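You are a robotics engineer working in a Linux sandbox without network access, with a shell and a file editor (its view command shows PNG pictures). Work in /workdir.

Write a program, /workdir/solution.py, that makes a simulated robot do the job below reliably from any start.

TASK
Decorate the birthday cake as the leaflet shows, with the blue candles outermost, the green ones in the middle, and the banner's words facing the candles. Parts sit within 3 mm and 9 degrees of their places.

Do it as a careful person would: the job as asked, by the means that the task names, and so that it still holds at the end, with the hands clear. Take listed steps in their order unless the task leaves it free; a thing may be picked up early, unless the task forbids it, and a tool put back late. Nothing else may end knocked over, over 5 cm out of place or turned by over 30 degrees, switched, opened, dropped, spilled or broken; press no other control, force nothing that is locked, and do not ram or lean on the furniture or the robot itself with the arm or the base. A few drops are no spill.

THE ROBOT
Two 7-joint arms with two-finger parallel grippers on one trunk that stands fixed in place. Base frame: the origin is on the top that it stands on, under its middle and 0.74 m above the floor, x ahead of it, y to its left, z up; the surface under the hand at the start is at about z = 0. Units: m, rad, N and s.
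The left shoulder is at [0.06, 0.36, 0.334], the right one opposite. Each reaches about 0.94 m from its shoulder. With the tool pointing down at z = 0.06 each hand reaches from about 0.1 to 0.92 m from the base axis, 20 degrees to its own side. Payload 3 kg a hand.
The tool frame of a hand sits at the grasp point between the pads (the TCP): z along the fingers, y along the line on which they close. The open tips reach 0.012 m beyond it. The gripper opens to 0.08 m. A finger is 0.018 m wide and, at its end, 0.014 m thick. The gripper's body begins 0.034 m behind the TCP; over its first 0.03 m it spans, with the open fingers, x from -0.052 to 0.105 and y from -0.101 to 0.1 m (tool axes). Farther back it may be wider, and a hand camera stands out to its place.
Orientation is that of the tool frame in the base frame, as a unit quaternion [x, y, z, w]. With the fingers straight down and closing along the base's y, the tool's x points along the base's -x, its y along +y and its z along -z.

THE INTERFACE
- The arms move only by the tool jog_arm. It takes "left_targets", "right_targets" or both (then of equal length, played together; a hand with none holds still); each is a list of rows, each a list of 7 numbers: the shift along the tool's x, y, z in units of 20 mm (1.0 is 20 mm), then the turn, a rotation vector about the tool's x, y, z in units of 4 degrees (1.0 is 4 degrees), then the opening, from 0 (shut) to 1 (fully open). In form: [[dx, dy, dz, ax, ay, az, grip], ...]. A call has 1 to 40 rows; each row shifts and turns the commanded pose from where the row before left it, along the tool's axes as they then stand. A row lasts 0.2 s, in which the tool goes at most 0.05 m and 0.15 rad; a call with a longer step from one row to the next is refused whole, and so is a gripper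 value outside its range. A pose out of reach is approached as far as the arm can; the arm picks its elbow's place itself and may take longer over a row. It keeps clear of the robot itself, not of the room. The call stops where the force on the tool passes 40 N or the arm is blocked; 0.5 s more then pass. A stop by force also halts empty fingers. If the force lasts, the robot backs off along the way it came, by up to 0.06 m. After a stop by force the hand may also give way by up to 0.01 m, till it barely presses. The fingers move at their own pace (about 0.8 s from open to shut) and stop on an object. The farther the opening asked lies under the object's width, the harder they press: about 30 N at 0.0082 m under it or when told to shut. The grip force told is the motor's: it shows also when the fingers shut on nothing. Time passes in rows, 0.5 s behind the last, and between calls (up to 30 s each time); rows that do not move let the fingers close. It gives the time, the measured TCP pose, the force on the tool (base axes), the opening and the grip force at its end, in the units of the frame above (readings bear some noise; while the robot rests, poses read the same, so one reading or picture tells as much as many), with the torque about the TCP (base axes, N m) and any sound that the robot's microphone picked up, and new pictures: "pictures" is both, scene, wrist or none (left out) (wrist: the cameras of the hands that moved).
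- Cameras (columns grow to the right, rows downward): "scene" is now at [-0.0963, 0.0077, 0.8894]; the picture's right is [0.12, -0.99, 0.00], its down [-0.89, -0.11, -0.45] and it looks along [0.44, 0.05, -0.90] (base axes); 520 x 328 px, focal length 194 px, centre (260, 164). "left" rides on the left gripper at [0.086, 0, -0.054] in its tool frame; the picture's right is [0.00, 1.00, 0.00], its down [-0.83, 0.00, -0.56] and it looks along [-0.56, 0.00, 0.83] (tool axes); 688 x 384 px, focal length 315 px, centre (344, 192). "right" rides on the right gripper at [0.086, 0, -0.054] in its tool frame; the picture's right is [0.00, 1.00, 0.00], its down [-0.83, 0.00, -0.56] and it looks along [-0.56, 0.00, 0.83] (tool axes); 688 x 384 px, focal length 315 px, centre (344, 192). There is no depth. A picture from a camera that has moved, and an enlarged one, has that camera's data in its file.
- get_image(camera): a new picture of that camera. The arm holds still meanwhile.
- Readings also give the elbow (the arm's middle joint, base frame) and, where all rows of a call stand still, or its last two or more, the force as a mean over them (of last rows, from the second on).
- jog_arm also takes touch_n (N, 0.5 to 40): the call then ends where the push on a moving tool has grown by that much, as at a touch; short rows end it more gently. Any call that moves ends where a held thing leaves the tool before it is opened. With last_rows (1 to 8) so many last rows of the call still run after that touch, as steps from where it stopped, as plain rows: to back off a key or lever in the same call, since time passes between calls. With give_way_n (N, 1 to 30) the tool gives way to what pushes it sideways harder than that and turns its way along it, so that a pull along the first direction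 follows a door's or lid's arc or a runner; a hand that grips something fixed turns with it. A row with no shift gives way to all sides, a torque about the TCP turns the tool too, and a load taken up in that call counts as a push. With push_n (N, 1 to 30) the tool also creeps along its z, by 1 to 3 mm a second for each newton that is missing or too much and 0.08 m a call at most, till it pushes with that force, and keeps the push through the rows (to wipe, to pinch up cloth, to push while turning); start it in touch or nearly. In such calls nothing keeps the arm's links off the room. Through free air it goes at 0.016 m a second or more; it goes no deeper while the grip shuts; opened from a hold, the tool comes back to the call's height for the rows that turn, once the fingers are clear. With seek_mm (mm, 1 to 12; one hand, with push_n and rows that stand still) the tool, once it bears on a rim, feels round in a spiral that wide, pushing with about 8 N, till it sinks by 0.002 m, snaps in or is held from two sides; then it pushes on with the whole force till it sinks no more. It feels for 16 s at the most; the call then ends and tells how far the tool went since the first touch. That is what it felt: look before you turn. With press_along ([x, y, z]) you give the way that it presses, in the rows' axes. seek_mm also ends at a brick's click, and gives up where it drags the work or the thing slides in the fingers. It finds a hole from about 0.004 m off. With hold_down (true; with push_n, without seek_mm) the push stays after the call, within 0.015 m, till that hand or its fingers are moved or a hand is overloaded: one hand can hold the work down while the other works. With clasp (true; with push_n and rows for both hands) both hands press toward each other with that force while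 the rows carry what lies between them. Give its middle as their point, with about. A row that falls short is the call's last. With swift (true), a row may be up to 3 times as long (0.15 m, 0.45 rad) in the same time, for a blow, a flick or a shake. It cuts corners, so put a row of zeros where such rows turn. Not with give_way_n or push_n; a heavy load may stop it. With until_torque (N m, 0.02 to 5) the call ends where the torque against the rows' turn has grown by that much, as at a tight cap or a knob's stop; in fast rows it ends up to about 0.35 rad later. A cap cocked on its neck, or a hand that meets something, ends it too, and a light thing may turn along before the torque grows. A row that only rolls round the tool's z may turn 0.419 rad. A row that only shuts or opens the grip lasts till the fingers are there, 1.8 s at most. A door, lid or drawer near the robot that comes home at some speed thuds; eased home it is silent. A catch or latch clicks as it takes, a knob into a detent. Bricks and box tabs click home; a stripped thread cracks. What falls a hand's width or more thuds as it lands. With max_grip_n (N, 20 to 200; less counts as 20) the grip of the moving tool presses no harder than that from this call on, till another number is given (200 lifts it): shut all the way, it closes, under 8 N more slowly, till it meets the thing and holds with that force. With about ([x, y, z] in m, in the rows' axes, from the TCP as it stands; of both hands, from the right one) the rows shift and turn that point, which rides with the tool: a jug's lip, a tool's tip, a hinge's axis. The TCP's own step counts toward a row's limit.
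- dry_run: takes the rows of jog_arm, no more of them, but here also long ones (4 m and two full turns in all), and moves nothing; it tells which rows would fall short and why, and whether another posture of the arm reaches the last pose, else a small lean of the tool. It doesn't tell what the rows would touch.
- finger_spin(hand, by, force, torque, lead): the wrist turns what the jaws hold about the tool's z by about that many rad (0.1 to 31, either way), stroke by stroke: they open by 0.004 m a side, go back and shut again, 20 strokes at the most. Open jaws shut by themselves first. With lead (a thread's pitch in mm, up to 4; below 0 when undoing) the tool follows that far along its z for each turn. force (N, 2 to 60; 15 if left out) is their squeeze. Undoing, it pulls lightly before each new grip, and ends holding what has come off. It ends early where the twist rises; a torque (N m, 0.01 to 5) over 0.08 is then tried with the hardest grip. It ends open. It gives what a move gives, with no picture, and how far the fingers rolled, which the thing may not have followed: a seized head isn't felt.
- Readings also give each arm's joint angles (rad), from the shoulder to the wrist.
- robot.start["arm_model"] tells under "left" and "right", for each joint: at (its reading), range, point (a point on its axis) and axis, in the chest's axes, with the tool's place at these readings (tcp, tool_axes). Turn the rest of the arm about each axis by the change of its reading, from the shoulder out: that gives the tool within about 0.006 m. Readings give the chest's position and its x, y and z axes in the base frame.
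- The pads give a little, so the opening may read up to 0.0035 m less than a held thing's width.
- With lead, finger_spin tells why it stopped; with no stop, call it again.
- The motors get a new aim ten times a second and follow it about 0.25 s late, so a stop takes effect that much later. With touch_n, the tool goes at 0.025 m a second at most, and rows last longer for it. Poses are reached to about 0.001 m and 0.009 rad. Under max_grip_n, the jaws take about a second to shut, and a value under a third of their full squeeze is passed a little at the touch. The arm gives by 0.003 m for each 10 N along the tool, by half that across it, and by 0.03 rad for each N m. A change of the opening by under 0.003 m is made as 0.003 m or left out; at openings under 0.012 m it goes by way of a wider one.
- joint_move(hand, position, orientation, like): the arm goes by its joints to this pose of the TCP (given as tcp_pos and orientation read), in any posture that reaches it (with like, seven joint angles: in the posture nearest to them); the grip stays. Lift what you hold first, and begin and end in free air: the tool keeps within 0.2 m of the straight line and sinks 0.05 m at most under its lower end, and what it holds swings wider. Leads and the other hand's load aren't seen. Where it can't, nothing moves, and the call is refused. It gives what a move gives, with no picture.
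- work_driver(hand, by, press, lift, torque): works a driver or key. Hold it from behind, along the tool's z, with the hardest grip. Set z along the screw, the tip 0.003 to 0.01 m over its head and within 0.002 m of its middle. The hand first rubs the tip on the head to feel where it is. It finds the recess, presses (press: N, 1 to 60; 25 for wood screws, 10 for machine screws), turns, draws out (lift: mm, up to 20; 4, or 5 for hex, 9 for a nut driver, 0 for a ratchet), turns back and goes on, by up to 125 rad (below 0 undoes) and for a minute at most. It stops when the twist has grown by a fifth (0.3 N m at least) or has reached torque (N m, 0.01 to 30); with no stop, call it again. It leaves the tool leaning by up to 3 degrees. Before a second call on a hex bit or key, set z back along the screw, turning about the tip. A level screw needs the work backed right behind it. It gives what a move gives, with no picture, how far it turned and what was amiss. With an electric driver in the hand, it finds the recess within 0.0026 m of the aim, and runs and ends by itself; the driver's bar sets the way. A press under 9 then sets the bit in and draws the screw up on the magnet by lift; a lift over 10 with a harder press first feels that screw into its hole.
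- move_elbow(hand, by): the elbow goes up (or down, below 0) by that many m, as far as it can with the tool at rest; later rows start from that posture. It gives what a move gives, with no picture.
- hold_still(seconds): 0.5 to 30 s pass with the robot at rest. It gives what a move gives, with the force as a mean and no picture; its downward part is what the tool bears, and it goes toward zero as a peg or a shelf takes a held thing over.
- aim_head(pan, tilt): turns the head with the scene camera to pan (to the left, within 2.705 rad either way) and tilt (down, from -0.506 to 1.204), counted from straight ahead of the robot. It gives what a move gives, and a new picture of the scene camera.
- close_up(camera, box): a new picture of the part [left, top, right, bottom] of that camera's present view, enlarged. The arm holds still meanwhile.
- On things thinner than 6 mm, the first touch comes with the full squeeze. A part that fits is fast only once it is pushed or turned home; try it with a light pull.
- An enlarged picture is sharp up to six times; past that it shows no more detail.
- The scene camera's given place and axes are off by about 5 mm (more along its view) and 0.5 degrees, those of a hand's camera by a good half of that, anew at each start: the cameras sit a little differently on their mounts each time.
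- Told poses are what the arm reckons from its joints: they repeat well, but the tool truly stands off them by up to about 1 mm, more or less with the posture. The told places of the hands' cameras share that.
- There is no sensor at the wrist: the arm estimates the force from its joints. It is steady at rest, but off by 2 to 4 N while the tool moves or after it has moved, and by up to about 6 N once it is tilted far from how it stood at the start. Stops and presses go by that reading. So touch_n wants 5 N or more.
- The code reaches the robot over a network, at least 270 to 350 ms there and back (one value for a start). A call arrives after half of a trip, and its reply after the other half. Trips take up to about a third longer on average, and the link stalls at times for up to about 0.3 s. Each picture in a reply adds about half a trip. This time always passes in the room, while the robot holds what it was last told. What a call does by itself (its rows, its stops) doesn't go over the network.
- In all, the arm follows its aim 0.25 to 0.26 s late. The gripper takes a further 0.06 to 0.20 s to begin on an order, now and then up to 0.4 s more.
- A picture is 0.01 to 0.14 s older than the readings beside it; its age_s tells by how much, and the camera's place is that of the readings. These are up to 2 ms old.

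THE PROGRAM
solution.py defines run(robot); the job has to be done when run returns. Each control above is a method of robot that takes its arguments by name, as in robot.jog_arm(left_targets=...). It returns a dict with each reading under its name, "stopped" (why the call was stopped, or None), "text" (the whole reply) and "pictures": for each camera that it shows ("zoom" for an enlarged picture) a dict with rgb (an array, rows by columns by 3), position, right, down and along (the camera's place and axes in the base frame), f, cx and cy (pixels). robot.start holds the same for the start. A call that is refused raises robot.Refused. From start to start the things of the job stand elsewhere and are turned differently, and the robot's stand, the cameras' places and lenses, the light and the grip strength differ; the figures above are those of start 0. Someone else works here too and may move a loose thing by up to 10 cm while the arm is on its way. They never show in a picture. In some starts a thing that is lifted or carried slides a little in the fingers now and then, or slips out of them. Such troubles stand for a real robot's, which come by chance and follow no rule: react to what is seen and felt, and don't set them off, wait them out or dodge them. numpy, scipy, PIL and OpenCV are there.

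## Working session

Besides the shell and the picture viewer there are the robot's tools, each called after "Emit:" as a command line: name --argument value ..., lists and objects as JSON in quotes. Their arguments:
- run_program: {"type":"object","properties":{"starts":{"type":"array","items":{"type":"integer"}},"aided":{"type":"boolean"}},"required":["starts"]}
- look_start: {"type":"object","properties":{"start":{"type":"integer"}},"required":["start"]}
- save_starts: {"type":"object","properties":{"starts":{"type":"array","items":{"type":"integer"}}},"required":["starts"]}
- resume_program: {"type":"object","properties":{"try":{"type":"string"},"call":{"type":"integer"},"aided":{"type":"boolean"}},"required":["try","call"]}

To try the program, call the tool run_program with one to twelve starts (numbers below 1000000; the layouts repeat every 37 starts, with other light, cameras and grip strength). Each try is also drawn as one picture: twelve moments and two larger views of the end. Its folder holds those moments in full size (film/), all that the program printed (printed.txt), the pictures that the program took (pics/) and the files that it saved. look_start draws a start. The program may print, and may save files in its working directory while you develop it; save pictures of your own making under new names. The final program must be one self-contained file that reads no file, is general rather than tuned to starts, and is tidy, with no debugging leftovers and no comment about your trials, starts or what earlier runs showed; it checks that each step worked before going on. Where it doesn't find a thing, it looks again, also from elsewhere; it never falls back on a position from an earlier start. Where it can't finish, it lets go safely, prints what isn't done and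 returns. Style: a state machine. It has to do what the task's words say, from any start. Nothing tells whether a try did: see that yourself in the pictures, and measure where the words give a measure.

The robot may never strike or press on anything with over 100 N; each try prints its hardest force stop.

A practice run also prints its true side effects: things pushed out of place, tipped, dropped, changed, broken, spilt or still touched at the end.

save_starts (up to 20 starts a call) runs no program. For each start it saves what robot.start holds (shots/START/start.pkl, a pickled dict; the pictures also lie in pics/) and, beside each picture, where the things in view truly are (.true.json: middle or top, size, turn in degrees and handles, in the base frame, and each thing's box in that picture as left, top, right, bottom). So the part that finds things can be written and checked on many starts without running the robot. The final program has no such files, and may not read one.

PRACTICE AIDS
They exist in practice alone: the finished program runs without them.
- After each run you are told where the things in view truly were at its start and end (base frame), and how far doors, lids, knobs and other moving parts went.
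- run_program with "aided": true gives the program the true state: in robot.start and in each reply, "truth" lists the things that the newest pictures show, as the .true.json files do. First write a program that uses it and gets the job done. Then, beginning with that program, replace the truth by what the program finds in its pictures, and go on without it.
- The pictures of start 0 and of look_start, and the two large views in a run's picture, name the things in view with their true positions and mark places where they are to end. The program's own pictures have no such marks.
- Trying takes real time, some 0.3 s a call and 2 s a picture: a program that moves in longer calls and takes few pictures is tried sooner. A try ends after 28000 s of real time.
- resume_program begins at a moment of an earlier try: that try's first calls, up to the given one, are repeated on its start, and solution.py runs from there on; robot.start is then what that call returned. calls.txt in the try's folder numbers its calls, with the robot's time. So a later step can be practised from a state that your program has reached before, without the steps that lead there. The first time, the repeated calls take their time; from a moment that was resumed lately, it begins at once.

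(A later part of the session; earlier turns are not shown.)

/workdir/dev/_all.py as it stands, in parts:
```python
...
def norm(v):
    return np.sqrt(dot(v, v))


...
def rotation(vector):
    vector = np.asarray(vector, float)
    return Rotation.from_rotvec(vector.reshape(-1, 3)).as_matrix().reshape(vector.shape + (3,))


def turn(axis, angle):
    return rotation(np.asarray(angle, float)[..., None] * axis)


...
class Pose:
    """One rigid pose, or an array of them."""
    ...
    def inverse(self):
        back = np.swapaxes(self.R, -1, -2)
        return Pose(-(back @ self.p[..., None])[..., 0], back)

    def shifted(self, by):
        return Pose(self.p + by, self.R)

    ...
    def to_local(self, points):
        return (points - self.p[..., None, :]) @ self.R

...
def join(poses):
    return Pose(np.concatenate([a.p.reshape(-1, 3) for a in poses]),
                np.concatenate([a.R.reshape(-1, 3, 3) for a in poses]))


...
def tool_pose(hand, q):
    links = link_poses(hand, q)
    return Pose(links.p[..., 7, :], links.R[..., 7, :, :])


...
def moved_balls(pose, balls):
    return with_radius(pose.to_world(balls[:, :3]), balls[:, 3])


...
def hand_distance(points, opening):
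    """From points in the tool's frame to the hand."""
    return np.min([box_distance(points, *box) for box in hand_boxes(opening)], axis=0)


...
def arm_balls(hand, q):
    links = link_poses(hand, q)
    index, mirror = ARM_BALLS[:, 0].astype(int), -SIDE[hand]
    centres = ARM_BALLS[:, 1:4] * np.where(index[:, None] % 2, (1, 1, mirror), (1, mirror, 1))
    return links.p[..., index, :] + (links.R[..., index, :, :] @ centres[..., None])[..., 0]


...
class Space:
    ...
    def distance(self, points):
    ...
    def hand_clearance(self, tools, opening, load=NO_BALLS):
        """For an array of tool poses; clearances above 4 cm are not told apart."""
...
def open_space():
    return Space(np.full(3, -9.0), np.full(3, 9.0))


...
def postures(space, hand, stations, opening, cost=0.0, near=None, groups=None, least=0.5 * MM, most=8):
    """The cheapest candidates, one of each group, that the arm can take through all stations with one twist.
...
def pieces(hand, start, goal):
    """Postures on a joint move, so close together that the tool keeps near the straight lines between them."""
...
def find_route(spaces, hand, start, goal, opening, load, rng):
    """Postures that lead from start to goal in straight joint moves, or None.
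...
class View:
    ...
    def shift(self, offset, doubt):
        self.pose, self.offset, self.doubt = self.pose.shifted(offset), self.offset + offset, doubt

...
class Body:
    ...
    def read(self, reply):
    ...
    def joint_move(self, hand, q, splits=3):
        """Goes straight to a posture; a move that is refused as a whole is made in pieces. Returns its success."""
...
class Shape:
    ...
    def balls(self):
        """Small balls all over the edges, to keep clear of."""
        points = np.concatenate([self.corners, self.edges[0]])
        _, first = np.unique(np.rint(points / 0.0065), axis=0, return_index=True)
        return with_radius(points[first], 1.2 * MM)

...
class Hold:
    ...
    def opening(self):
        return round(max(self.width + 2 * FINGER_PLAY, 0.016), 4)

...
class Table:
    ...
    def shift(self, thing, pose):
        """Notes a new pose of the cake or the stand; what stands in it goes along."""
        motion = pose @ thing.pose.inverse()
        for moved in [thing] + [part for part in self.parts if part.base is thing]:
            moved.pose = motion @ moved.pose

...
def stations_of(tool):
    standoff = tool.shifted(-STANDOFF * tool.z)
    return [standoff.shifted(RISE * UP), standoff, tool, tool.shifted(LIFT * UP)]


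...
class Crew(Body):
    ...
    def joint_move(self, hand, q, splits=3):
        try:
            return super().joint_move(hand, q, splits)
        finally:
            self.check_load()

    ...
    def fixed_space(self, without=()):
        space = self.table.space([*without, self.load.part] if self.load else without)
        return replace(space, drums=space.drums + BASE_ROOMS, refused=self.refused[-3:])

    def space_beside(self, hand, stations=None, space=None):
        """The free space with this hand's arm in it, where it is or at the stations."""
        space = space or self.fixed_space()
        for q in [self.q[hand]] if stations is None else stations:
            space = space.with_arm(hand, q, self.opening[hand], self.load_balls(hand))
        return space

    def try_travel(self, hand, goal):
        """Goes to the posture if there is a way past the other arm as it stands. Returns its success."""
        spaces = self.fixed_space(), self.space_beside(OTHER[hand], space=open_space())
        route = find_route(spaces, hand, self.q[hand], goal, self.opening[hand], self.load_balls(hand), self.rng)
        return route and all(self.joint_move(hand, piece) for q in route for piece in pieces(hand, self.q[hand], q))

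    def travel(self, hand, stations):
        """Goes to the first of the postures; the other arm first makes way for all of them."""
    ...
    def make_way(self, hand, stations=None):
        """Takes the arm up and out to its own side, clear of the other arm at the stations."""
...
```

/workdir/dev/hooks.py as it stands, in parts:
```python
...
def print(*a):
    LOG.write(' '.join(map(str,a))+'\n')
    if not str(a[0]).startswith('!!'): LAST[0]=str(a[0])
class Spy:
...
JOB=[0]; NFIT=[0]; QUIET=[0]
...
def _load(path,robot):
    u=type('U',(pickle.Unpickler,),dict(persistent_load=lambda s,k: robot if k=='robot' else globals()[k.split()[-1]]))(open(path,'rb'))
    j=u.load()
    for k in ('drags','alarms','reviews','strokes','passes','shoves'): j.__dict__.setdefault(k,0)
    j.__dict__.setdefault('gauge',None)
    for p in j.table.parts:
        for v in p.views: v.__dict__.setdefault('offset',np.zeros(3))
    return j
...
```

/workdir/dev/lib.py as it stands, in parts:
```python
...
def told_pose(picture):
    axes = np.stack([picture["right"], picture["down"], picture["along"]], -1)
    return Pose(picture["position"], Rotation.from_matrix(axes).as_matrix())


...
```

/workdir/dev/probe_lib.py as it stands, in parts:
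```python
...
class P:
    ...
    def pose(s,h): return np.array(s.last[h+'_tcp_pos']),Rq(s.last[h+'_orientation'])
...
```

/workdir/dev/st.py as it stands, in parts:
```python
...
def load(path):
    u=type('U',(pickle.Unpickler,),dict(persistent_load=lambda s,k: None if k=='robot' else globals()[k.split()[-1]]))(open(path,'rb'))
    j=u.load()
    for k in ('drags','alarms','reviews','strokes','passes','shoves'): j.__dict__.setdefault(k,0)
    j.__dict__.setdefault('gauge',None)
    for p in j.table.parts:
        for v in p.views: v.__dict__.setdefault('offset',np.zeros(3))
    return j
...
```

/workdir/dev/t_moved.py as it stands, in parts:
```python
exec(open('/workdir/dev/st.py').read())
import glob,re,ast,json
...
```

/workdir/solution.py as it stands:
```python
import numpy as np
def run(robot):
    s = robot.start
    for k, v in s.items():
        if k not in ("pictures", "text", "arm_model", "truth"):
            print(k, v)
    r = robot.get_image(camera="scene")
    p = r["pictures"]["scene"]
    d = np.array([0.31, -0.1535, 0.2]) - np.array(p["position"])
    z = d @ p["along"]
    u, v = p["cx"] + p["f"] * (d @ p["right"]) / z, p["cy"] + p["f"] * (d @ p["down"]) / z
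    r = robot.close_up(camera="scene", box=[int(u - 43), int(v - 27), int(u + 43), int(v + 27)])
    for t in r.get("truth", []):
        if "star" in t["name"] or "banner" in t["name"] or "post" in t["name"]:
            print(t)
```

Emit:
resume_program --try "028_start160" --call 502 --aided true

```text
start 160: the program ran to its end; ended at 1023 s after 2 calls; force stops 0; side effects: none; picture: runs/029_start160/film.png
truly, at the start (base frame, m): birthday cake middle [0.258, -0.209, 0.047], turned 7.0 degrees; sugar rose middle [0.416, 0.196, 0.02], turned 134.0 degrees; sugar rose middle [0.504, 0.049, 0.021], turned -3.0 degrees; sugar rose middle [0.121, 0.211, 0.021], turned 30.0 degrees; candle holder middle [0.401, -0.133, 0.013], turned -64.0 degrees; candle holder middle [0.452, -0.204, 0.008], turned -55.0 degrees; candle holder middle [0.501, -0.194, 0.008], turned -31.0 degrees; candle holder middle [0.128, 0.109, 0.008], turned -105.0 degrees; green candle middle [0.273, -0.452, 0.043], turned -96.0 degrees; striped banner post middle [0.362, -0.445, 0.081], turned -96.0 degrees; striped banner post middle [0.345, -0.595, 0.081], turned -96.0 degrees; birthday banner middle [0.312, -0.517, 0.038], turned -96.0 degrees; gold star middle [0.359, -0.494, 0.048], turned -96.0 degrees; gold star middle [0.352, -0.549, 0.048], turned -96.0 degrees; candle stand middle [0.286, -0.514, 0.026], turned -96.0 degrees; cake leaflet middle [0.644, -0.273, 0.133], turned -90.0 degrees
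truly, at the end (base frame, m): birthday cake middle [0.258, -0.209, 0.047], turned 7.0 degrees; sugar rose middle [0.291, -0.197, 0.086], turned 122.0 degrees; sugar rose middle [0.26, -0.223, 0.086], turned -6.0 degrees; sugar rose middle [0.224, -0.205, 0.086], turned -172.0 degrees; candle holder middle [0.238, -0.28, 0.095], turned 108.0 degrees; candle holder middle [0.214, -0.264, 0.084], turned -20.0 degrees; candle holder middle [0.452, -0.204, 0.008], turned -55.0 degrees; candle holder middle [0.501, -0.194, 0.008], turned -31.0 degrees; candle holder middle [0.128, 0.109, 0.008], turned -105.0 degrees; candle holder middle [0.192, -0.235, 0.084], turned 25.0 degrees; striped banner post middle [0.193, -0.167, 0.122], turned -173.0 degrees; striped banner post middle [0.313, -0.154, 0.122], turned 27.0 degrees; birthday banner middle [0.252, -0.16, 0.167], turned 7.0 degrees; gold star middle [0.193, -0.167, 0.205], turned 6.0 degrees; gold star middle [0.312, -0.153, 0.205], turned -173.0 degrees; rose stand middle [0.357, 0.055, 0.015], turned -90.0 degrees
stopped None
time 1021.7
left_tcp_pos [0.3022, -0.0569, 0.2538]
left_orientation [0.502, 0.642, -0.575, 0.069]
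left_contact_force [0.8, 6.2, 3.3]
left_moment [0.14, -0.2, 0.2]
left_opening 0.0162
left_gripper_force 0.0
left_joint angles [-0.684, -0.017, 1.384, 2.52, 1.503, 1.223, -1.688]
left_elbow [0.1191, 0.3029, 0.6499]
right_tcp_pos [0.2854, -0.289, 0.2141]
right_orientation [0.916, -0.106, -0.385, -0.048]
right_contact_force [-2.5, 0.0, -1.4]
right_moment [0.25, -0.01, -0.02]
right_opening 0.0246
right_gripper_force 0.1
right_joint angles [-0.237, -0.279, 0.346, 2.7, 0.305, 1.494, -3.004]
right_elbow [0.0539, -0.33, 0.6589]
right joints allow a turn about the tool's z of [5.934, -0.698]
chest position [0.0003, -0.0001, 0.334]
chest axes [[1.0, 0.0, 0.0], [0.0, 1.0, 0.0], [0.0, 0.0, 1.0]]
head pan, tilt [-0.426, 1.161]
{'name': 'striped banner post', 'centre': [0.193, -0.167, 0.122], 'size': [0.012, 0.012, 0.15], 'yaw': -173.0, 'tilt': 0, 'foot_top_z': [0.047, 0.197]}
{'name': 'striped banner post', 'centre': [0.313, -0.154, 0.122], 'size': [0.012, 0.012, 0.15], 'yaw': 27.0, 'tilt': 0, 'foot_top_z': [0.047, 0.197]}
{'name': 'birthday banner', 'centre': [0.252, -0.16, 0.167], 'size': [0.134, 0.014, 0.028], 'yaw': 7.0, 'tilt': 0, 'foot_top_z': [0.153, 0.181]}
{'name': 'gold star', 'centre': [0.193, -0.167, 0.205], 'size': [0.032, 0.012, 0.038], 'yaw': 6.0, 'tilt': 0, 'foot_top_z': [0.186, 0.224]}
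{'name': 'gold star', 'centre': [0.312, -0.153, 0.205], 'size': [0.032, 0.012, 0.038], 'yaw': -173.0, 'tilt': 0, 'foot_top_z': [0.186, 0.224]}
```

```bash
cd /workdir; cp /tmp/solution_028.py solution.py; ls -d runs/*_start{12,49,86,123} 2>/dev/null; cat dev/st.py; for d in runs/*_start{12,49,86,123}; do echo $d $(ls $d/states 2>/dev/null | wc -l); done; cat dev/hooks.py | head -120
```

```text
runs/018_start49
runs/019_start123
runs/019_start49
runs/019_start86
runs/020_start49
runs/023_start86
exec(open('/workdir/dev/lib.py').read())
View.__getstate__=lambda s:s.__dict__
def load(path):
    u=type('U',(pickle.Unpickler,),dict(persistent_load=lambda s,k: None if k=='robot' else globals()[k.split()[-1]]))(open(path,'rb'))
    j=u.load()
    for k in ('drags','alarms','reviews','strokes','passes','shoves'): j.__dict__.setdefault(k,0)
    j.__dict__.setdefault('gauge',None)
    for p in j.table.parts:
        for v in p.views: v.__dict__.setdefault('offset',np.zeros(3))
    return j
def why(space,hand,tools,opening,stations=None):
    st=stations or stations_of(tools)
    for i in range(len(st[0].p)):
        S=[s[[i]] for s in st]; hc=[round(space.hand_clearance(s,opening)[0]/MM,1) for s in S]; best=None
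        for tw in TWISTS:
            q=np.array([joints_for(hand,s,tw)[0] for s in S]); jr=np.nan_to_num(joint_room(q),nan=-9)
            ac=space.arm_gaps(hand,np.nan_to_num(q),opening).min(0)
            sc=min(jr.min()-JOINT_ROOM,(ac.min()-.005)*5)
            if best is None or sc>best[0]: best=(sc,round(tw/DEG),jr.round(2).tolist(),(ac/MM).round().tolist(),q[jr.argmin()].round(1).tolist())
        print(hand,i,hc,best[1:])
runs/*_start12 0
runs/018_start49 78
runs/019_start49 3
runs/020_start49 0
runs/019_start86 4
runs/023_start86 36
runs/019_start123 4


# ======================= DEV HOOKS
import pickle,time,os,sys,traceback,io
np.set_printoptions(suppress=True,linewidth=170,precision=1)
LOG=open('log.txt','w',buffering=1); _print=print; T0=time.time()
LAST=['']; QLOG=open('q.txt','w',buffering=1)
def print(*a):
    LOG.write(' '.join(map(str,a))+'\n')
    if not str(a[0]).startswith('!!'): LAST[0]=str(a[0])
class Spy:
    def __init__(s,robot): s.r=robot; s.start=robot.start; s.Refused=robot.Refused; s.truth=robot.start.get('truth',[]); s.calls=DEV.get('call',0); s.time=0; s.pics=0
    def __getattr__(s,name):
        f=getattr(s.r,name)
        def call(**k):
            try: r=f(**k)
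            except s.Refused as e:
                print('    REFUSED',name,e,np.round(k.get('like',[]),3).tolist(),'from',{h:q.round(3).tolist() for h,q in JOB[0].crew.q.items()}); raise
            s.calls+=1; s.truth=r.get('truth',s.truth); s.time=r.get('time',s.time); s.pics+=len(r.get('pictures') or {})
            for t in r.get('truth',[]):
                if t['name'] in ('birthday cake','cake','candle stand','rose stand') or 'cake' in t['name'] or 'stand' in t['name']:
                    c=np.array(t['centre']); o=s.__dict__.setdefault('big',{}).setdefault(t['name'],(c,t['yaw']))
                    if norm(c-o[0])>.0015: print(f"    MOVED [{s.calls}] {t['name']} {o[0]/MM} {o[1]} -> {c/MM} {t['yaw']}"); s.big[t['name']]=(c,t['yaw'])
            if name=='jog_arm':
                h='left' if 'left_targets' in k else 'right'; rows=np.array(k[h+'_targets'])
                print(f"    [{s.calls}] jog {h} n={len(rows)} d={rows[:,:3].sum(0)*20} g={rows[-1,6]*80:.1f} open={r[h+'_opening']*1e3:.1f} F={np.array(r[h+'_contact_force'])}",r['stopped'] or '')
            elif name=='joint_move':
                h=k['hand']; print(f"    [{s.calls}] move {h} {np.array(k['position'])*1e3} dq={np.abs(np.array(r[h+'_joint angles'])-k['like']).max():.2f} open={r[h+'_opening']*1e3:.1f}",r['stopped'] or '')
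            if name in('jog_arm','joint_move'): QLOG.write(f"{s.calls} {name} {h} {list(r['left_joint angles'])} {list(r['right_joint angles'])} {k.get('like')}\n")
            snd=[l for l in r.get('text','').split('\n') if 'sound' in l.lower() or 'heard' in l.lower()]
            if snd and 'none' not in snd[0].lower(): print('    SOUND',snd)
            return r
        return call
JOB=[0]; NFIT=[0]; QUIET=[0]
def _overlay(shape,fit,views,tag):
    ims=[]
    for v,sh in zip(views,fit.shifts):
        im=np.clip(v.rgb[:,:,::-1]*(130/max(v.rgb.mean(),60)),0,255).astype(np.uint8).copy()
        o=shape.outline(fit.pose,v)
        for u,w in v.project(fit.pose.to_world(o.points))+sh: cv2.circle(im,(int(u*8),int(w*8)),9,(0,255,0),-1,cv2.LINE_AA,3)
        ims.append(cv2.resize(im,(688,384)))
    NFIT[0]+=1; os.makedirs('fits',exist_ok=True)
    im=np.hstack(ims[:3]); cv2.putText(im,f'{NFIT[0]} {tag} {np.round(fit.support,2).tolist()}',(4,18),0,.6,(0,255,255),2)
    cv2.imwrite(f'fits/{NFIT[0]:03d}.jpg',im,[1,70])
    return NFIT[0]
def _name(shape): return next((k.name for k in (ROSE,HOLDER,POST,CANDLE,STAR,BANNER) if k.shape is shape),'board' if shape in (STAND_SHAPE,BOARD_SHAPE) else 'pads' if shape is OPEN_PADS else 'hole')
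def _report(shape,pose,fit,views,tag):
    n=_overlay(shape,fit,views,tag)
    d=(fit.pose.at(*shape.middle)-pose.at(*shape.middle))/MM
    print(f"  fit#{n} {tag} {_name(shape)} q={fit.quality:.2f} sup={np.round(fit.support,2).tolist()} seen={np.round(fit.seen).astype(int).tolist()} strain={fit.strain:.1f} d={d} rot={fit.pose.gap_to(pose)[1]/DEG:.1f} at={fit.pose.at(*shape.middle)/MM} tilt={angle_between(fit.pose.z,UP)/DEG:.1f}")
_fit=fit_pose
def fit_pose(shape,pose,freedom,views,rng,count=1200):
    fit=_fit(shape,pose,freedom,views,rng,count)
    if not QUIET[0]: _report(shape,pose,fit,views,sys._getframe(1).f_code.co_name)
    return fit
_best=best_fits
def best_fits(shape,*a,**k):
    QUIET[0]+=1; fits=_best(shape,*a,**k); QUIET[0]-=1
    if not QUIET[0]: _report(shape,fits[0].pose,fits[0],a[1],sys._getframe(1).f_code.co_name)
    return fits
_loose=Table.fit_loose
def _fl(s,kind,spot,views,rivals=()):
    QUIET[0]+=1; fit=_loose(s,kind,spot,views,rivals); QUIET[0]-=1; _report(kind.shape,fit.pose,fit,views,'fit_loose'); return fit
Table.fit_loose=_fl
_m=Pattern.matches
def _ma(s,*a,**k):
    r=_m(s,*a,**k)
    if sys._getframe(1).f_code.co_name=='has_moved': print(f'  stay {s.colour} {len(s.on)} {r[0][1]:.2f}')
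    return r
Pattern.matches=_ma
class _P(pickle.Pickler):
    def persistent_id(s,o): return s.names.get(id(o))
def _consts(): return {k:v for k,v in globals().items() if isinstance(v,(Kind,Shape)) and k.isupper()}
def _save(job,path):
    with open(path,'wb') as f:
        p=_P(f); p.names={id(v):k for k,v in _consts().items()}; p.names[id(job.crew.robot)]='robot'
        p.names.update({id(v):'class '+k for k,v in globals().items() if isinstance(v,type) and v.__module__==__name__})
        p.dump(job)
def _load(path,robot):
    u=type('U',(pickle.Unpickler,),dict(persistent_load=lambda s,k: robot if k=='robot' else globals()[k.split()[-1]]))(open(path,'rb'))
    j=u.load()
    for k in ('drags','alarms','reviews','strokes','passes','shoves'): j.__dict__.setdefault(k,0)
    j.__dict__.setdefault('gauge',None)
    for p in j.table.parts:
        for v in p.views: v.__dict__.setdefault('offset',np.zeros(3))
    return j
View.__getstate__=lambda s:{k:v for k,v in s.__dict__.items() if k not in('tensor','edge_distance','logs','colour_numbers')}
def run(robot):
    robot=Spy(robot); troubles=[]
    if DEV.get('state'):
        job=_load(DEV['state'],robot); job.crew.read(robot.start); state=getattr(job,DEV.get('enter','choose'))
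    else: job=Job(robot); state=job.prepare
    JOB[0]=job; os.makedirs('states',exist_ok=True)
    if 'setup' in DEV: DEV['setup'](job)
    try:
        while state:
            name=state.__name__; t=time.process_time()
            if name in DEV.get('save',('choose',)):
                os.makedirs('states',exist_ok=True); _save(job,f'states/{robot.calls:04d}_{name}.pkl')
            print(f"== {name} call={robot.calls} t={robot.time:.0f} real={time.time()-T0:.0f} cpu={time.process_time():.0f} pics={robot.pics} seat={job.seat}")
            if name=='approach' or name=='align':
                r=job.reach; print(f"  reach {r.hand} w={r.hold.width/MM:.0f} lean={angle_between(r.hold.tool.z,-UP)/DEG:.0f} cost={r.cost:.1f} at={r.tool.p/MM} z={r.tool.z.round(2).tolist()}")
            if name in DEV.get('before',{}): DEV['before'][name](job)
            state=job.step(state)
            if state==job.recover or name=='start_over':
                print('!! TROUBLE'); _save(job,f'states/{robot.calls:04d}_trouble.pkl'); troubles.append(f'{robot.calls}:{LAST[0]}')
                if len(troubles)>=DEV.get('troubles',99): break
            if name=='check' and job.seat.part:
                c=job.seat.part.middle; near=[t for t in robot.truth if norm(np.array(t['centre'])-c)<.02]
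                print('  truth',[(t['name'],(np.array(t['centre'])/MM).round().tolist(),t['tilt'],t['yaw']) for t in near],'mine',c/MM)
            if sum(s.part is not None for s in job.table.seats)>=DEV.get('parts',99) or time.time()-T0>DEV.get('real',6600): break
    except Exception:
        print(traceback.format_exc()); _print(traceback.format_exc()[-700:])
    _print('done',sum(s.part is not None for s in job.table.seats),f't={robot.time:.0f} real={time.time()-T0:.0f} cpu={time.process_time():.0f}',troubles)
def _stop(job): raise SystemError('stop')
```

```bash
cd /workdir; cat runs/02[3-7]_*/log.txt | grep -o "dq=[0-9.]*" | sort | uniq -c | sort -k2 | tr '\n' ';'; echo; ls runs/027_start58/states | head -40 | tr '\n' ' '; ls runs/023_start86/states | tr '\n' ' '; head -3 runs/027_start58/q.txt
```

```text
    838 dq=0.00;   2312 dq=0.01;   1383 dq=0.02;    944 dq=0.03;    624 dq=0.04;    401 dq=0.05;    250 dq=0.06;    184 dq=0.07;    115 dq=0.08;     70 dq=0.09;     55 dq=0.10;     37 dq=0.11;     32 dq=0.12;     31 dq=0.13;     18 dq=0.14;     12 dq=0.15;     10 dq=0.16;      6 dq=0.17;     11 dq=0.18;     13 dq=0.19;      5 dq=0.20;      4 dq=0.21;      6 dq=0.22;      2 dq=0.23;      4 dq=0.24;      3 dq=0.25;      3 dq=0.26;      3 dq=0.27;      2 dq=0.28;      6 dq=0.30;      2 dq=0.31;      1 dq=0.32;      1 dq=0.35;      2 dq=0.36;      1 dq=0.37;      2 dq=0.38;      3 dq=0.39;      2 dq=0.40;      1 dq=0.43;      1 dq=0.44;      1 dq=0.45;      1 dq=0.46;      1 dq=0.50;      1 dq=0.52;      1 dq=0.68;      1 dq=0.84;
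0026_choose.pkl 0049_choose.pkl 0049_trouble.pkl 0119_choose.pkl 0186_choose.pkl 0232_choose.pkl 0278_choose.pkl 0318_choose.pkl 0345_choose.pkl 0373_trouble.pkl 0397_choose.pkl 0430_choose.pkl 0469_trouble.pkl 0487_choose.pkl 0522_choose.pkl 0558_choose.pkl 0602_choose.pkl 0650_choose.pkl 0665_choose.pkl 0728_choose.pkl 0743_choose.pkl 0780_choose.pkl 0814_choose.pkl 0846_choose.pkl 0875_choose.pkl 0913_choose.pkl 0945_choose.pkl 0986_choose.pkl 0024_choose.pkl 0027_choose.pkl 0033_choose.pkl 0033_trouble.pkl 0038_choose.pkl 0090_choose.pkl 0150_choose.pkl 0161_choose.pkl 0161_trouble.pkl 0174_choose.pkl 0174_trouble.pkl 0187_choose.pkl 0233_choose.pkl 0263_choose.pkl 0296_choose.pkl 0338_choose.pkl 0365_choose.pkl 0397_choose.pkl 0447_choose.pkl 0493_choose.pkl 0550_choose.pkl 0590_choose.pkl 0626_choose.pkl 0640_choose.pkl 0652_choose.pkl 0652_trouble.pkl 0656_choose.pkl 0656_trouble.pkl 0659_choose.pkl 0716_choose.pkl 0755_choose.pkl 0788_choose.pkl 0823_choose.pkl 0858_choose.pkl 0887_choose.pkl 0916_choose.pkl 1 jog_arm left [0.457, 0.04, 0.08, 1.74, -0.003, 1.361, 0.538] [-0.094, -0.428, -0.002, 2.47, -0.002, 1.101, -0.096] None
2 jog_arm right [0.457, 0.042, 0.08, 1.74, -0.003, 1.361, 0.538] [-0.093, -0.471, -0.003, 2.269, -0.002, 1.344, -0.096] None
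3 joint_move right [0.457, 0.042, 0.08, 1.74, -0.003, 1.361, 0.538] [-0.066, -0.443, 0.002, 2.1, -0.023, 1.911, -0.009] [-0.06644127825857282, -0.44132476557910616, 0.001721133630398608, 2.0967511375995667, -0.024374408418943706, 1.9154435686137692, -0.004920489844630005]
```

```bash
cd /workdir; cat > dev/t_near.py <<'E'
exec(open('/workdir/dev/st.py').read())
import re,ast
rows=[]
for run in sys.argv[1:]:
    states=sorted(glob.glob(run+'/states/*_choose.pkl')); nums=[int(s.split('/')[-1][:4]) for s in states]
    log=open(run+'/log.txt').read()
    opens={int(a):float(b)/1e3 for a,b in re.findall(r'\[(\d+)\] move .*open=([\d.]+)',log)}
    prev=None; cur=None; likes={}
    for line in open(run+'/q.txt'):
        m=re.match(r'(\d+) (\w+) (\w+) (\[.*?\]) (\[.*?\]) (.*)',line.replace('np.float64','')); n=int(m[1]); h=m[3]
        q={'left':np.array(ast.literal_eval(m[4])),'right':np.array(ast.literal_eval(m[5]))}; like=ast.literal_eval(m[6])
        k=max([i for i,x in enumerate(nums) if x<n],default=None)
        if k is not None and k!=cur:
            cur=k; j=load(states[k]); seated=[s.part for s in j.table.seats if s.part]
            sp=open_space(); 
            if seated: sp.balls=np.concatenate([moved_balls(p.pose,p.shape.balls) for p in seated])
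        if m[2]=='joint_move' and prev is not None and cur is not None and len(seated)>3:
            def gaps(a,b):
                Q=np.linspace(a,b,80); t=tool_pose(h,Q)
                hc=sp.hand_clearance(t,round(opens[n],3)); ac=(sp.distance(arm_balls(h,Q)[:,2:])-ARM_BALLS[2:,4]).min(-1)
                return hc,ac
            hc,ac=gaps(prev[h],q[h]); hp,ap=gaps(likes.get(h,prev[h]) ,np.array(like))
            dev=norm(tool_pose(h,np.linspace(prev[h],q[h],20)).p-tool_pose(h,np.linspace(likes.get(h,prev[h]),np.array(like),20)).p).max()
            rows.append((hc.min(),min(hc[0],hc[-1]),hp.min(),ac.min(),min(ac[0],ac[-1]),ap.min(),dev,np.abs(q[h]-like).max(),hc.argmin(),run,n,h))
        if m[2]=='joint_move': likes[h]=np.array(like)
        else: likes.pop(h,None)
        prev=q
print(len(rows))
def show(r): print('hand %.0f ends %.0f plan %.0f | arm %.0f ends %.0f plan %.0f | dev %.0f dq %.2f at %d'%(*[x*1e3 for x in r[:7]],r[7],r[8]),*r[9:])
for r in sorted(rows)[:22]: show(r)
print()
for r in sorted(rows,key=lambda r:r[3])[:10]: show(r)
print()
for r in sorted(rows,key=lambda r:-r[6])[:12]: show(r)
print(np.percentile([r[6] for r in rows],[50,90,99,99.9])*1e3)
print(np.histogram([r[0] for r in rows],[-1,0,.005,.01,.015,.02,.025,.03,.039,1])[0])
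E
timeout 560 python dev/t_near.py runs/027_*
```

```text
1917
hand 2 ends 2 plan 3 | arm 127 ends 127 plan 126 | dev 1 dq 0.08 at 73 runs/027_start55 578 right
hand 4 ends 4 plan 4 | arm 124 ends 124 plan 125 | dev 1 dq 0.06 at 79 runs/027_start62 622 right
hand 5 ends 5 plan 5 | arm 127 ends 127 plan 128 | dev 3 dq 0.06 at 79 runs/027_start120 630 right
hand 5 ends 5 plan 6 | arm 127 ends 127 plan 128 | dev 2 dq 0.02 at 79 runs/027_start55 644 right
hand 6 ends 6 plan 6 | arm 105 ends 105 plan 105 | dev 0 dq 0.00 at 0 runs/027_start115 433 left
hand 8 ends 29 plan 9 | arm 114 ends 126 plan 115 | dev 1 dq 0.05 at 59 runs/027_start62 621 right
hand 9 ends 9 plan 9 | arm 73 ends 73 plan 74 | dev 1 dq 0.01 at 79 runs/027_start112 510 right
hand 10 ends 17 plan 12 | arm 100 ends 100 plan 99 | dev 4 dq 0.01 at 26 runs/027_start120 629 right
hand 10 ends 10 plan 10 | arm 131 ends 131 plan 131 | dev 1 dq 0.01 at 79 runs/027_start62 350 right
hand 10 ends 10 plan 10 | arm 115 ends 115 plan 115 | dev 1 dq 0.01 at 79 runs/027_start115 412 left
hand 10 ends 10 plan 10 | arm 107 ends 107 plan 106 | dev 0 dq 0.02 at 79 runs/027_start115 488 right
hand 11 ends 11 plan 12 | arm 130 ends 130 plan 132 | dev 2 dq 0.01 at 79 runs/027_start63 716 left
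hand 12 ends 12 plan 12 | arm 126 ends 126 plan 125 | dev 1 dq 0.07 at 79 runs/027_start62 439 left
hand 13 ends 13 plan 13 | arm 140 ends 140 plan 141 | dev 1 dq 0.02 at 79 runs/027_start124 637 left
hand 13 ends 13 plan 13 | arm 108 ends 108 plan 109 | dev 1 dq 0.02 at 0 runs/027_start115 519 right
hand 13 ends 13 plan 13 | arm 126 ends 126 plan 126 | dev 1 dq 0.01 at 79 runs/027_start124 700 left
hand 13 ends 13 plan 13 | arm 125 ends 125 plan 126 | dev 1 dq 0.03 at 79 runs/027_start120 387 right
hand 13 ends 13 plan 14 | arm 149 ends 149 plan 149 | dev 1 dq 0.01 at 79 runs/027_start120 580 left
hand 14 ends 14 plan 14 | arm 146 ends 146 plan 146 | dev 1 dq 0.01 at 79 runs/027_start63 591 left
hand 14 ends 14 plan 14 | arm 127 ends 127 plan 127 | dev 1 dq 0.03 at 79 runs/027_start124 389 right
hand 14 ends 14 plan 13 | arm 139 ends 139 plan 138 | dev 1 dq 0.03 at 79 runs/027_start58 501 left
hand 14 ends 14 plan 15 | arm 122 ends 122 plan 123 | dev 1 dq 0.01 at 79 runs/027_start115 641 left

hand 40 ends 40 plan 40 | arm 23 ends 25 plan 26 | dev 1 dq 0.06 at 0 runs/027_start62 338 right
hand 40 ends 40 plan 40 | arm 33 ends 35 plan 33 | dev 2 dq 0.03 at 0 runs/027_start62 349 right
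hand 28 ends 40 plan 27 | arm 37 ends 111 plan 35 | dev 2 dq 0.02 at 64 runs/027_start119 754 left
hand 30 ends 33 plan 30 | arm 40 ends 81 plan 40 | dev 1 dq 0.02 at 23 runs/027_start63 421 left
hand 23 ends 23 plan 23 | arm 42 ends 55 plan 42 | dev 1 dq 0.02 at 1 runs/027_start58 530 left
hand 40 ends 40 plan 40 | arm 46 ends 87 plan 47 | dev 1 dq 0.01 at 26 runs/027_start64 590 left
hand 27 ends 28 plan 27 | arm 46 ends 47 plan 47 | dev 1 dq 0.01 at 17 runs/027_start120 354 left
hand 35 ends 40 plan 35 | arm 46 ends 128 plan 47 | dev 2 dq 0.04 at 26 runs/027_start119 509 left
hand 33 ends 33 plan 34 | arm 47 ends 47 plan 47 | dev 2 dq 0.02 at 0 runs/027_start120 355 left
hand 40 ends 40 plan 40 | arm 51 ends 75 plan 51 | dev 1 dq 0.04 at 0 runs/027_start62 478 right

hand 40 ends 40 plan 40 | arm 156 ends 156 plan 156 | dev 20 dq 0.26 at 0 runs/027_start120 219 right
hand 35 ends 40 plan 30 | arm 81 ends 84 plan 78 | dev 18 dq 0.00 at 60 runs/027_start124 256 left
hand 40 ends 40 plan 40 | arm 124 ends 124 plan 125 | dev 15 dq 0.08 at 0 runs/027_start119 339 right
hand 40 ends 40 plan 40 | arm 164 ends 166 plan 166 | dev 12 dq 0.05 at 0 runs/027_start58 464 right
hand 40 ends 40 plan 39 | arm 66 ends 76 plan 60 | dev 12 dq 0.00 at 0 runs/027_start120 551 right
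hand 35 ends 40 plan 29 | arm 130 ends 130 plan 129 | dev 12 dq 0.02 at 39 runs/027_start120 760 right
hand 14 ends 40 plan 21 | arm 155 ends 171 plan 159 | dev 11 dq 0.08 at 32 runs/027_start58 706 left
hand 33 ends 33 plan 33 | arm 159 ends 159 plan 158 | dev 11 dq 0.08 at 0 runs/027_start124 325 right
hand 40 ends 40 plan 40 | arm 154 ends 154 plan 154 | dev 11 dq 0.05 at 0 runs/027_start58 758 right
hand 40 ends 40 plan 40 | arm 145 ends 145 plan 144 | dev 10 dq 0.12 at 0 runs/027_start58 443 left
hand 40 ends 40 plan 40 | arm 107 ends 112 plan 107 | dev 10 dq 0.10 at 0 runs/027_start60 335 right
hand 40 ends 40 plan 40 | arm 202 ends 202 plan 201 | dev 9 dq 0.07 at 0 runs/027_start124 813 right
[ 1.1059  2.9915  8.2983 14.9106]
[   0    4    4   17   22  151  144  259 1316]
```

```bash
cd /workdir; cat > dev/t_sim160.py <<'E'
exec(open('/workdir/dev/st.py').read())
j=load('runs/023_start86/states/0626_choose.pkl'); t=j.table; c=j.crew
print(t.cake.pose.p,t.cake.pose.x,[str(s) for s in t.seats if s.part][-1],t.stand.pose.p)
yaw=np.arctan2(*t.cake.pose.x[[1,0]])
P=Pose(np.array([.258,-.209,0]),turn(UP,7*DEG)); mot=P@t.cake.pose.inverse(); print(mot.p)
t.shift(t.cake,P); t.cake.pose=P
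stars=[s.part for s in t.seats if s.kind is STAR]
for s in stars: print(s.pose.p)
sp=open_space(); sp.balls=moved_balls(stars[1].pose,STAR_SHAPE.balls)
QL=np.array([-0.684,-0.017,1.384,2.52,1.503,1.223,-1.688]); QR=np.array([-0.237,-0.279,0.346,2.7,0.305,1.494,-3.004])
def camtool(n):
    p=json.load(open(glob.glob(f'runs/028_start160/pics/{n}_*.json')[0])); return told_pose(p)@CAMERA_MOUNT.inverse()
out=[]
def jm(hand,q,splits=3):
    Q=np.linspace(c.q[hand],q,120); hc=sp.hand_clearance(tool_pose(hand,Q),c.opening[hand]); ac=(sp.distance(arm_balls(hand,Q)[:,2:])-ARM_BALLS[2:,4]).min(-1)
    out.append(f'{hand[0]} {hc.min()*1e3:.0f}/{ac.min()*1e3:.0f} ({np.abs(q-c.q[hand]).max():.1f})'); c.q[hand]=q; c.tool[hand]=tool_pose(hand,q); return True
c.joint_move=jm; c.load=None
c.q=dict(left=QL,right=QR); c.opening=dict(left=.0162,right=.0246)
for h in HANDS: print(h,c.fixed_space().gaps(h,c.q[h][None],c.opening[h]).T*1e3)
for seed in range(14):
    c.rng=t.rng=np.random.default_rng(seed); out.clear()
    c.q=dict(left=QL,right=QR); c.tool={h:tool_pose(h,c.q[h]) for h in HANDS}
    try:
        hold=camtool(570).shifted(-LIFT*UP)
        p=postures(open_space(),'right',stations_of(join([hold])),.024,0.,QR,most=1)[0]
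        c.travel('right',p.q); out.append('|')
        c.q['right']=p.q[3]; c.tool['right']=tool_pose('right',p.q[3])
        seat=camtool(576).shifted(-LIFT*UP)
        p=postures(open_space(),'right',stations_of(join([seat])),.024,0.,None,most=1)[0]
        c.travel('right',p.q[::-1])
        o=postures(c.space_beside('right',p.q[1:]),'left',[join([camtool(575)])],.0162,0.,c.q['left'],most=1)[0]
        c.try_travel('left',o.q[0])
    except Exception as e: out.append(repr(e))
    print(seed,*out)
E
timeout 560 python dev/t_sim160.py
```

```text
[ 0.2571 -0.2068  0.    ] [0.9939 0.1099 0.    ] the white candle holder at (50.2, -50.2) mm [ 0.2854 -0.5107  0.    ]
[-0.0016 -0.0053  0.    ]
[ 0.1933 -0.1712  0.1856]
[ 0.3123 -0.154   0.1846]
left [[  40.      139.6317   86.2034 1000.    ]]
right [[  40.      132.7445   98.6583 1000.    ]]
0 l 40/226 (1.7) r 40/118 (0.6) r 21/65 (0.8) | r 40/184 (0.4) r 40/68 (1.8) r 40/73 (1.8) l 40/399 (0.8) l 32/156 (0.8)
1 l 40/226 (1.7) r 28/148 (0.6) r 40/127 (0.9) | r 40/155 (0.6) r 40/129 (1.9) r 38/144 (1.3) l 40/388 (0.8) l 32/156 (0.8)
2 l 40/226 (1.4) r 40/173 (0.8) r 40/177 (0.7) | r 40/130 (0.9) r 40/119 (1.3) r 40/222 (2.1) l 40/412 (0.7) l 32/156 (0.7)
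3 l 40/226 (1.6) r 21/147 (0.8) r 39/145 (0.6) | r 40/184 (0.6) r 40/102 (0.3) r 38/42 (1.5) r 38/68 (1.5) l 40/374 (0.7) l 32/156 (0.7)
4 l 40/226 (1.5) r 33/166 (0.6) r 40/170 (1.0) | r 40/175 (0.4) r 40/122 (2.1) r 40/211 (1.4) l 40/420 (0.7) l 32/156 (0.7)
5 l 40/226 (1.4) r 40/175 (0.1) r 25/112 (0.5) r 23/86 (0.8) | r 40/178 (0.6) r 40/166 (0.6) r 40/169 (0.5) r 32/152 (1.5) r 40/222 (0.8) l 40/438 (0.7) l 32/156 (0.7)
6 l 40/226 (1.4) r 40/175 (0.5) r 40/170 (1.0) | r 40/174 (1.8) r 40/192 (2.0) l 40/427 (0.7) l 32/156 (0.7)
7 l 40/226 (1.4) r 40/129 (0.6) r 40/119 (0.4) r 40/175 (0.7) | r 40/139 (1.8) r 40/203 (2.0) l 40/433 (0.7) l 32/156 (0.7)
8 l 40/226 (1.6) r 35/172 (0.3) r 39/146 (1.0) | r 40/132 (0.2) r 40/132 (1.3) r 40/101 (0.4) r 40/93 (2.4) l 40/417 (0.7) l 32/156 (0.7)
9 l 40/226 (1.5) r 40/173 (0.4) r 33/114 (0.9) | r 40/143 (0.5) r 40/143 (1.5) r 40/166 (0.7) r 40/222 (1.2) l 40/409 (0.7) l 32/156 (0.7)
10 l 40/226 (0.7) l 40/439 (0.7) r 40/175 (0.4) r 27/124 (1.0) | r 40/184 (1.3) r 24/66 (0.9) r 40/85 (2.1) l 40/438 (0.7) l 32/156 (0.7)
11 l 40/226 (1.5) r 40/175 (0.6) r 40/189 (0.9) | r 40/184 (1.3) r 29/128 (1.0) r 40/205 (1.5) l 40/405 (0.7) l 32/156 (0.7)
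12 l 40/226 (0.7) l 40/439 (0.7) r 24/153 (0.7) r 40/179 (0.6) | r 40/184 (0.3) r 40/53 (1.0) r 40/51 (1.0) r 40/163 (1.7) l 40/418 (0.7) l 32/156 (0.7)
13 l 40/226 (1.8) r 40/175 (0.1) r 26/152 (0.5) r 40/146 (0.7) | r 40/181 (0.1) r 24/124 (2.9) r 28/131 (0.5) r 40/174 (1.0) l 40/380 (0.8) l 32/156 (0.8)
```

```bash
cd /workdir; cat dev/mk.sh; cat > dev/probe2.py <<'E'

def run(robot):
    global TRAVEL_CLEARANCE
    robot=Spy(robot)
    j=_load('/workdir/runs/023_start86/states/0626_choose.pkl',robot); JOB[0]=j; t=j.table; c=j.crew
    c.read(robot.start); c.aim=dict(c.tool); c.grip=dict(c.opening); c.load=None; c.refused=[]
    t.shift(t.cake,Pose(np.array([.258,-.209,0]),turn(UP,7*DEG)))
    t.shift(t.stand,Pose(np.array([.286,-.514,0]),t.stand.pose.R))
    stars=[s.part for s in t.seats if s.kind is STAR]
    for s,p in zip(stars,[(.193,-.167,.186),(.312,-.153,.186)]): s.pose=Pose(np.array(p),t.cake.pose.R)
    sp=open_space(); sp.balls=np.concatenate([moved_balls(s.pose,STAR_SHAPE.balls) for s in stars])
    rng=c.rng=np.random.default_rng(5)
    c.make_way('left')
    hand='right'; space=c.fixed_space(); spaces=(space,c.space_beside('left',space=open_space()))
    goals=[]
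    for lo,hi in (((.1,0,.12),(.5,.2,.2)),((.2,-.3,.17),(.4,-.25,.22)),((.35,-.3,.1),(.5,0,.25))):
        n=400; tools=Pose(rng.uniform(lo,hi,(n,3)),turn(UP,rng.uniform(-3.2,3.2,n))@rotation(rng.normal(size=(n,3))*(.2,.7,0))@TOOL_DOWN)
        goals+=[p.q[0] for p in postures(c.space_beside('left'),hand,[tools],c.opening[hand],rng.uniform(0,3,n),least=.03,most=25)]
    seen={}; done=0
    def look():
        r=robot.get_image(camera='scene'); out=[]
        for x in r.get('truth',[]):
            if 'star' in x['name']:
                k=x['centre'][0]>.25; v=(x['centre'],x['yaw'],x['tilt'])
                out.append(int(k))
                if seen.get(k)!=v: print('STAR',k,v); _print('STAR',done,k,v,TRAVEL_CLEARANCE)
                seen[k]=v
        print('  saw',out)
    look()
    while time.time()-T0<720:
        TRAVEL_CLEARANCE=0.02 if time.time()-T0<300 else 0.013 if time.time()-T0<540 else .007
        goal=goals[rng.integers(len(goals))]
        route=find_route(spaces,hand,c.q[hand],goal,c.opening[hand],NO_BALLS,rng)
        if not route: continue
        legs=[];a=c.q[hand]
        for q in route:
            for p in pieces(hand,a,q): legs.append((a,p)); a=p
        hcs=[sp.hand_clearance(tool_pose(hand,np.linspace(a,b,80)),c.opening[hand]) for a,b in legs]
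        if not any(h.min()<TRAVEL_CLEARANCE+.006 and 5<h.argmin()<74 for h in hcs) and rng.uniform()>.03: continue
        try:
            for (a,b),h in zip(legs,hcs):
                a=c.q[hand]; t0=robot.time
                if not c.joint_move(hand,b): break
                T=tool_pose(hand,np.linspace(a,c.q[hand],80)); h2=sp.hand_clearance(T,c.opening[hand]); i=h2.argmin()
                loc=T[i].to_local(sp.balls[:,:3]); k=(hand_distance(loc,c.opening[hand])-sp.balls[:,3]).argmin()
                print(f'  leg plan {h.min()*1e3:.0f} real {h2.min()*1e3:.0f} at {i} star {int(sp.balls[k,0]>.25)} loc {loc[k]*1e3} dq {(c.q[hand]-a).round(1).tolist()} dt {robot.time-t0:.1f}')
        except Trouble as e: print('TROUBLE',e)
        done+=1; look()
    _print('routes',done)
E
(cat src/*.py; echo "DEV={}"; cat dev/hooks.py dev/probe2.py) > solution.py; python -c "import ast;ast.parse(open('solution.py').read())"
```

```text
#!/bin/bash
# usage: mk.sh 'dict(parts=2)'
cd /workdir; { cat src/*.py; echo; cat dev/hooks.py; echo "DEV=${1:-dict()}"; } > solution.py; python -m py_compile solution.py
```

Emit:
resume_program --try "028_start160" --call 502 --aided true

```text
start 160: the program ran to its end; ended at 1587 s after 258 calls; force stops 0; side effects: none; picture: runs/030_start160/film.png
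truly, at the start (base frame, m): birthday cake middle [0.258, -0.209, 0.047], turned 7.0 degrees; sugar rose middle [0.416, 0.196, 0.02], turned 134.0 degrees; sugar rose middle [0.504, 0.049, 0.021], turned -3.0 degrees; sugar rose middle [0.121, 0.211, 0.021], turned 30.0 degrees; candle holder middle [0.401, -0.133, 0.013], turned -64.0 degrees; candle holder middle [0.452, -0.204, 0.008], turned -55.0 degrees; candle holder middle [0.501, -0.194, 0.008], turned -31.0 degrees; candle holder middle [0.128, 0.109, 0.008], turned -105.0 degrees; green candle middle [0.273, -0.452, 0.043], turned -96.0 degrees; striped banner post middle [0.362, -0.445, 0.081], turned -96.0 degrees; striped banner post middle [0.345, -0.595, 0.081], turned -96.0 degrees; birthday banner middle [0.312, -0.517, 0.038], turned -96.0 degrees; gold star middle [0.359, -0.494, 0.048], turned -96.0 degrees; gold star middle [0.352, -0.549, 0.048], turned -96.0 degrees; candle stand middle [0.286, -0.514, 0.026], turned -96.0 degrees; cake leaflet middle [0.644, -0.273, 0.133], turned -90.0 degrees
truly, at the end (base frame, m): birthday cake middle [0.258, -0.209, 0.047], turned 7.0 degrees; sugar rose middle [0.291, -0.197, 0.086], turned 122.0 degrees; sugar rose middle [0.26, -0.223, 0.086], turned -6.0 degrees; sugar rose middle [0.224, -0.205, 0.086], turned -172.0 degrees; candle holder middle [0.238, -0.28, 0.095], turned 108.0 degrees; candle holder middle [0.214, -0.264, 0.084], turned -20.0 degrees; candle holder middle [0.128, 0.109, 0.008], turned -105.0 degrees; candle holder middle [0.192, -0.235, 0.084], turned 25.0 degrees; blue candle middle [0.266, -0.512, 0.043], turned -96.0 degrees; yellow candle middle [0.228, -0.447, 0.043], turned -96.0 degrees; green candle middle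 [0.215, -0.566, 0.043], turned -96.0 degrees; green candle middle [0.273, -0.452, 0.043], turned -96.0 degrees; yellow candle middle [0.259, -0.571, 0.043], turned -96.0 degrees; blue candle middle [0.221, -0.507, 0.043], turned -96.0 degrees; striped banner post middle [0.193, -0.167, 0.122], turned -173.0 degrees; striped banner post middle [0.313, -0.154, 0.122], turned 27.0 degrees
STAR 0 False ([0.193, -0.167, 0.205], 6.0, 0) 0.02
STAR 0 True ([0.312, -0.153, 0.205], -173.0, 0) 0.02
routes 94
```

```bash
cd /workdir; cp /tmp/solution_028.py solution.py
```

```text
(no output)
```

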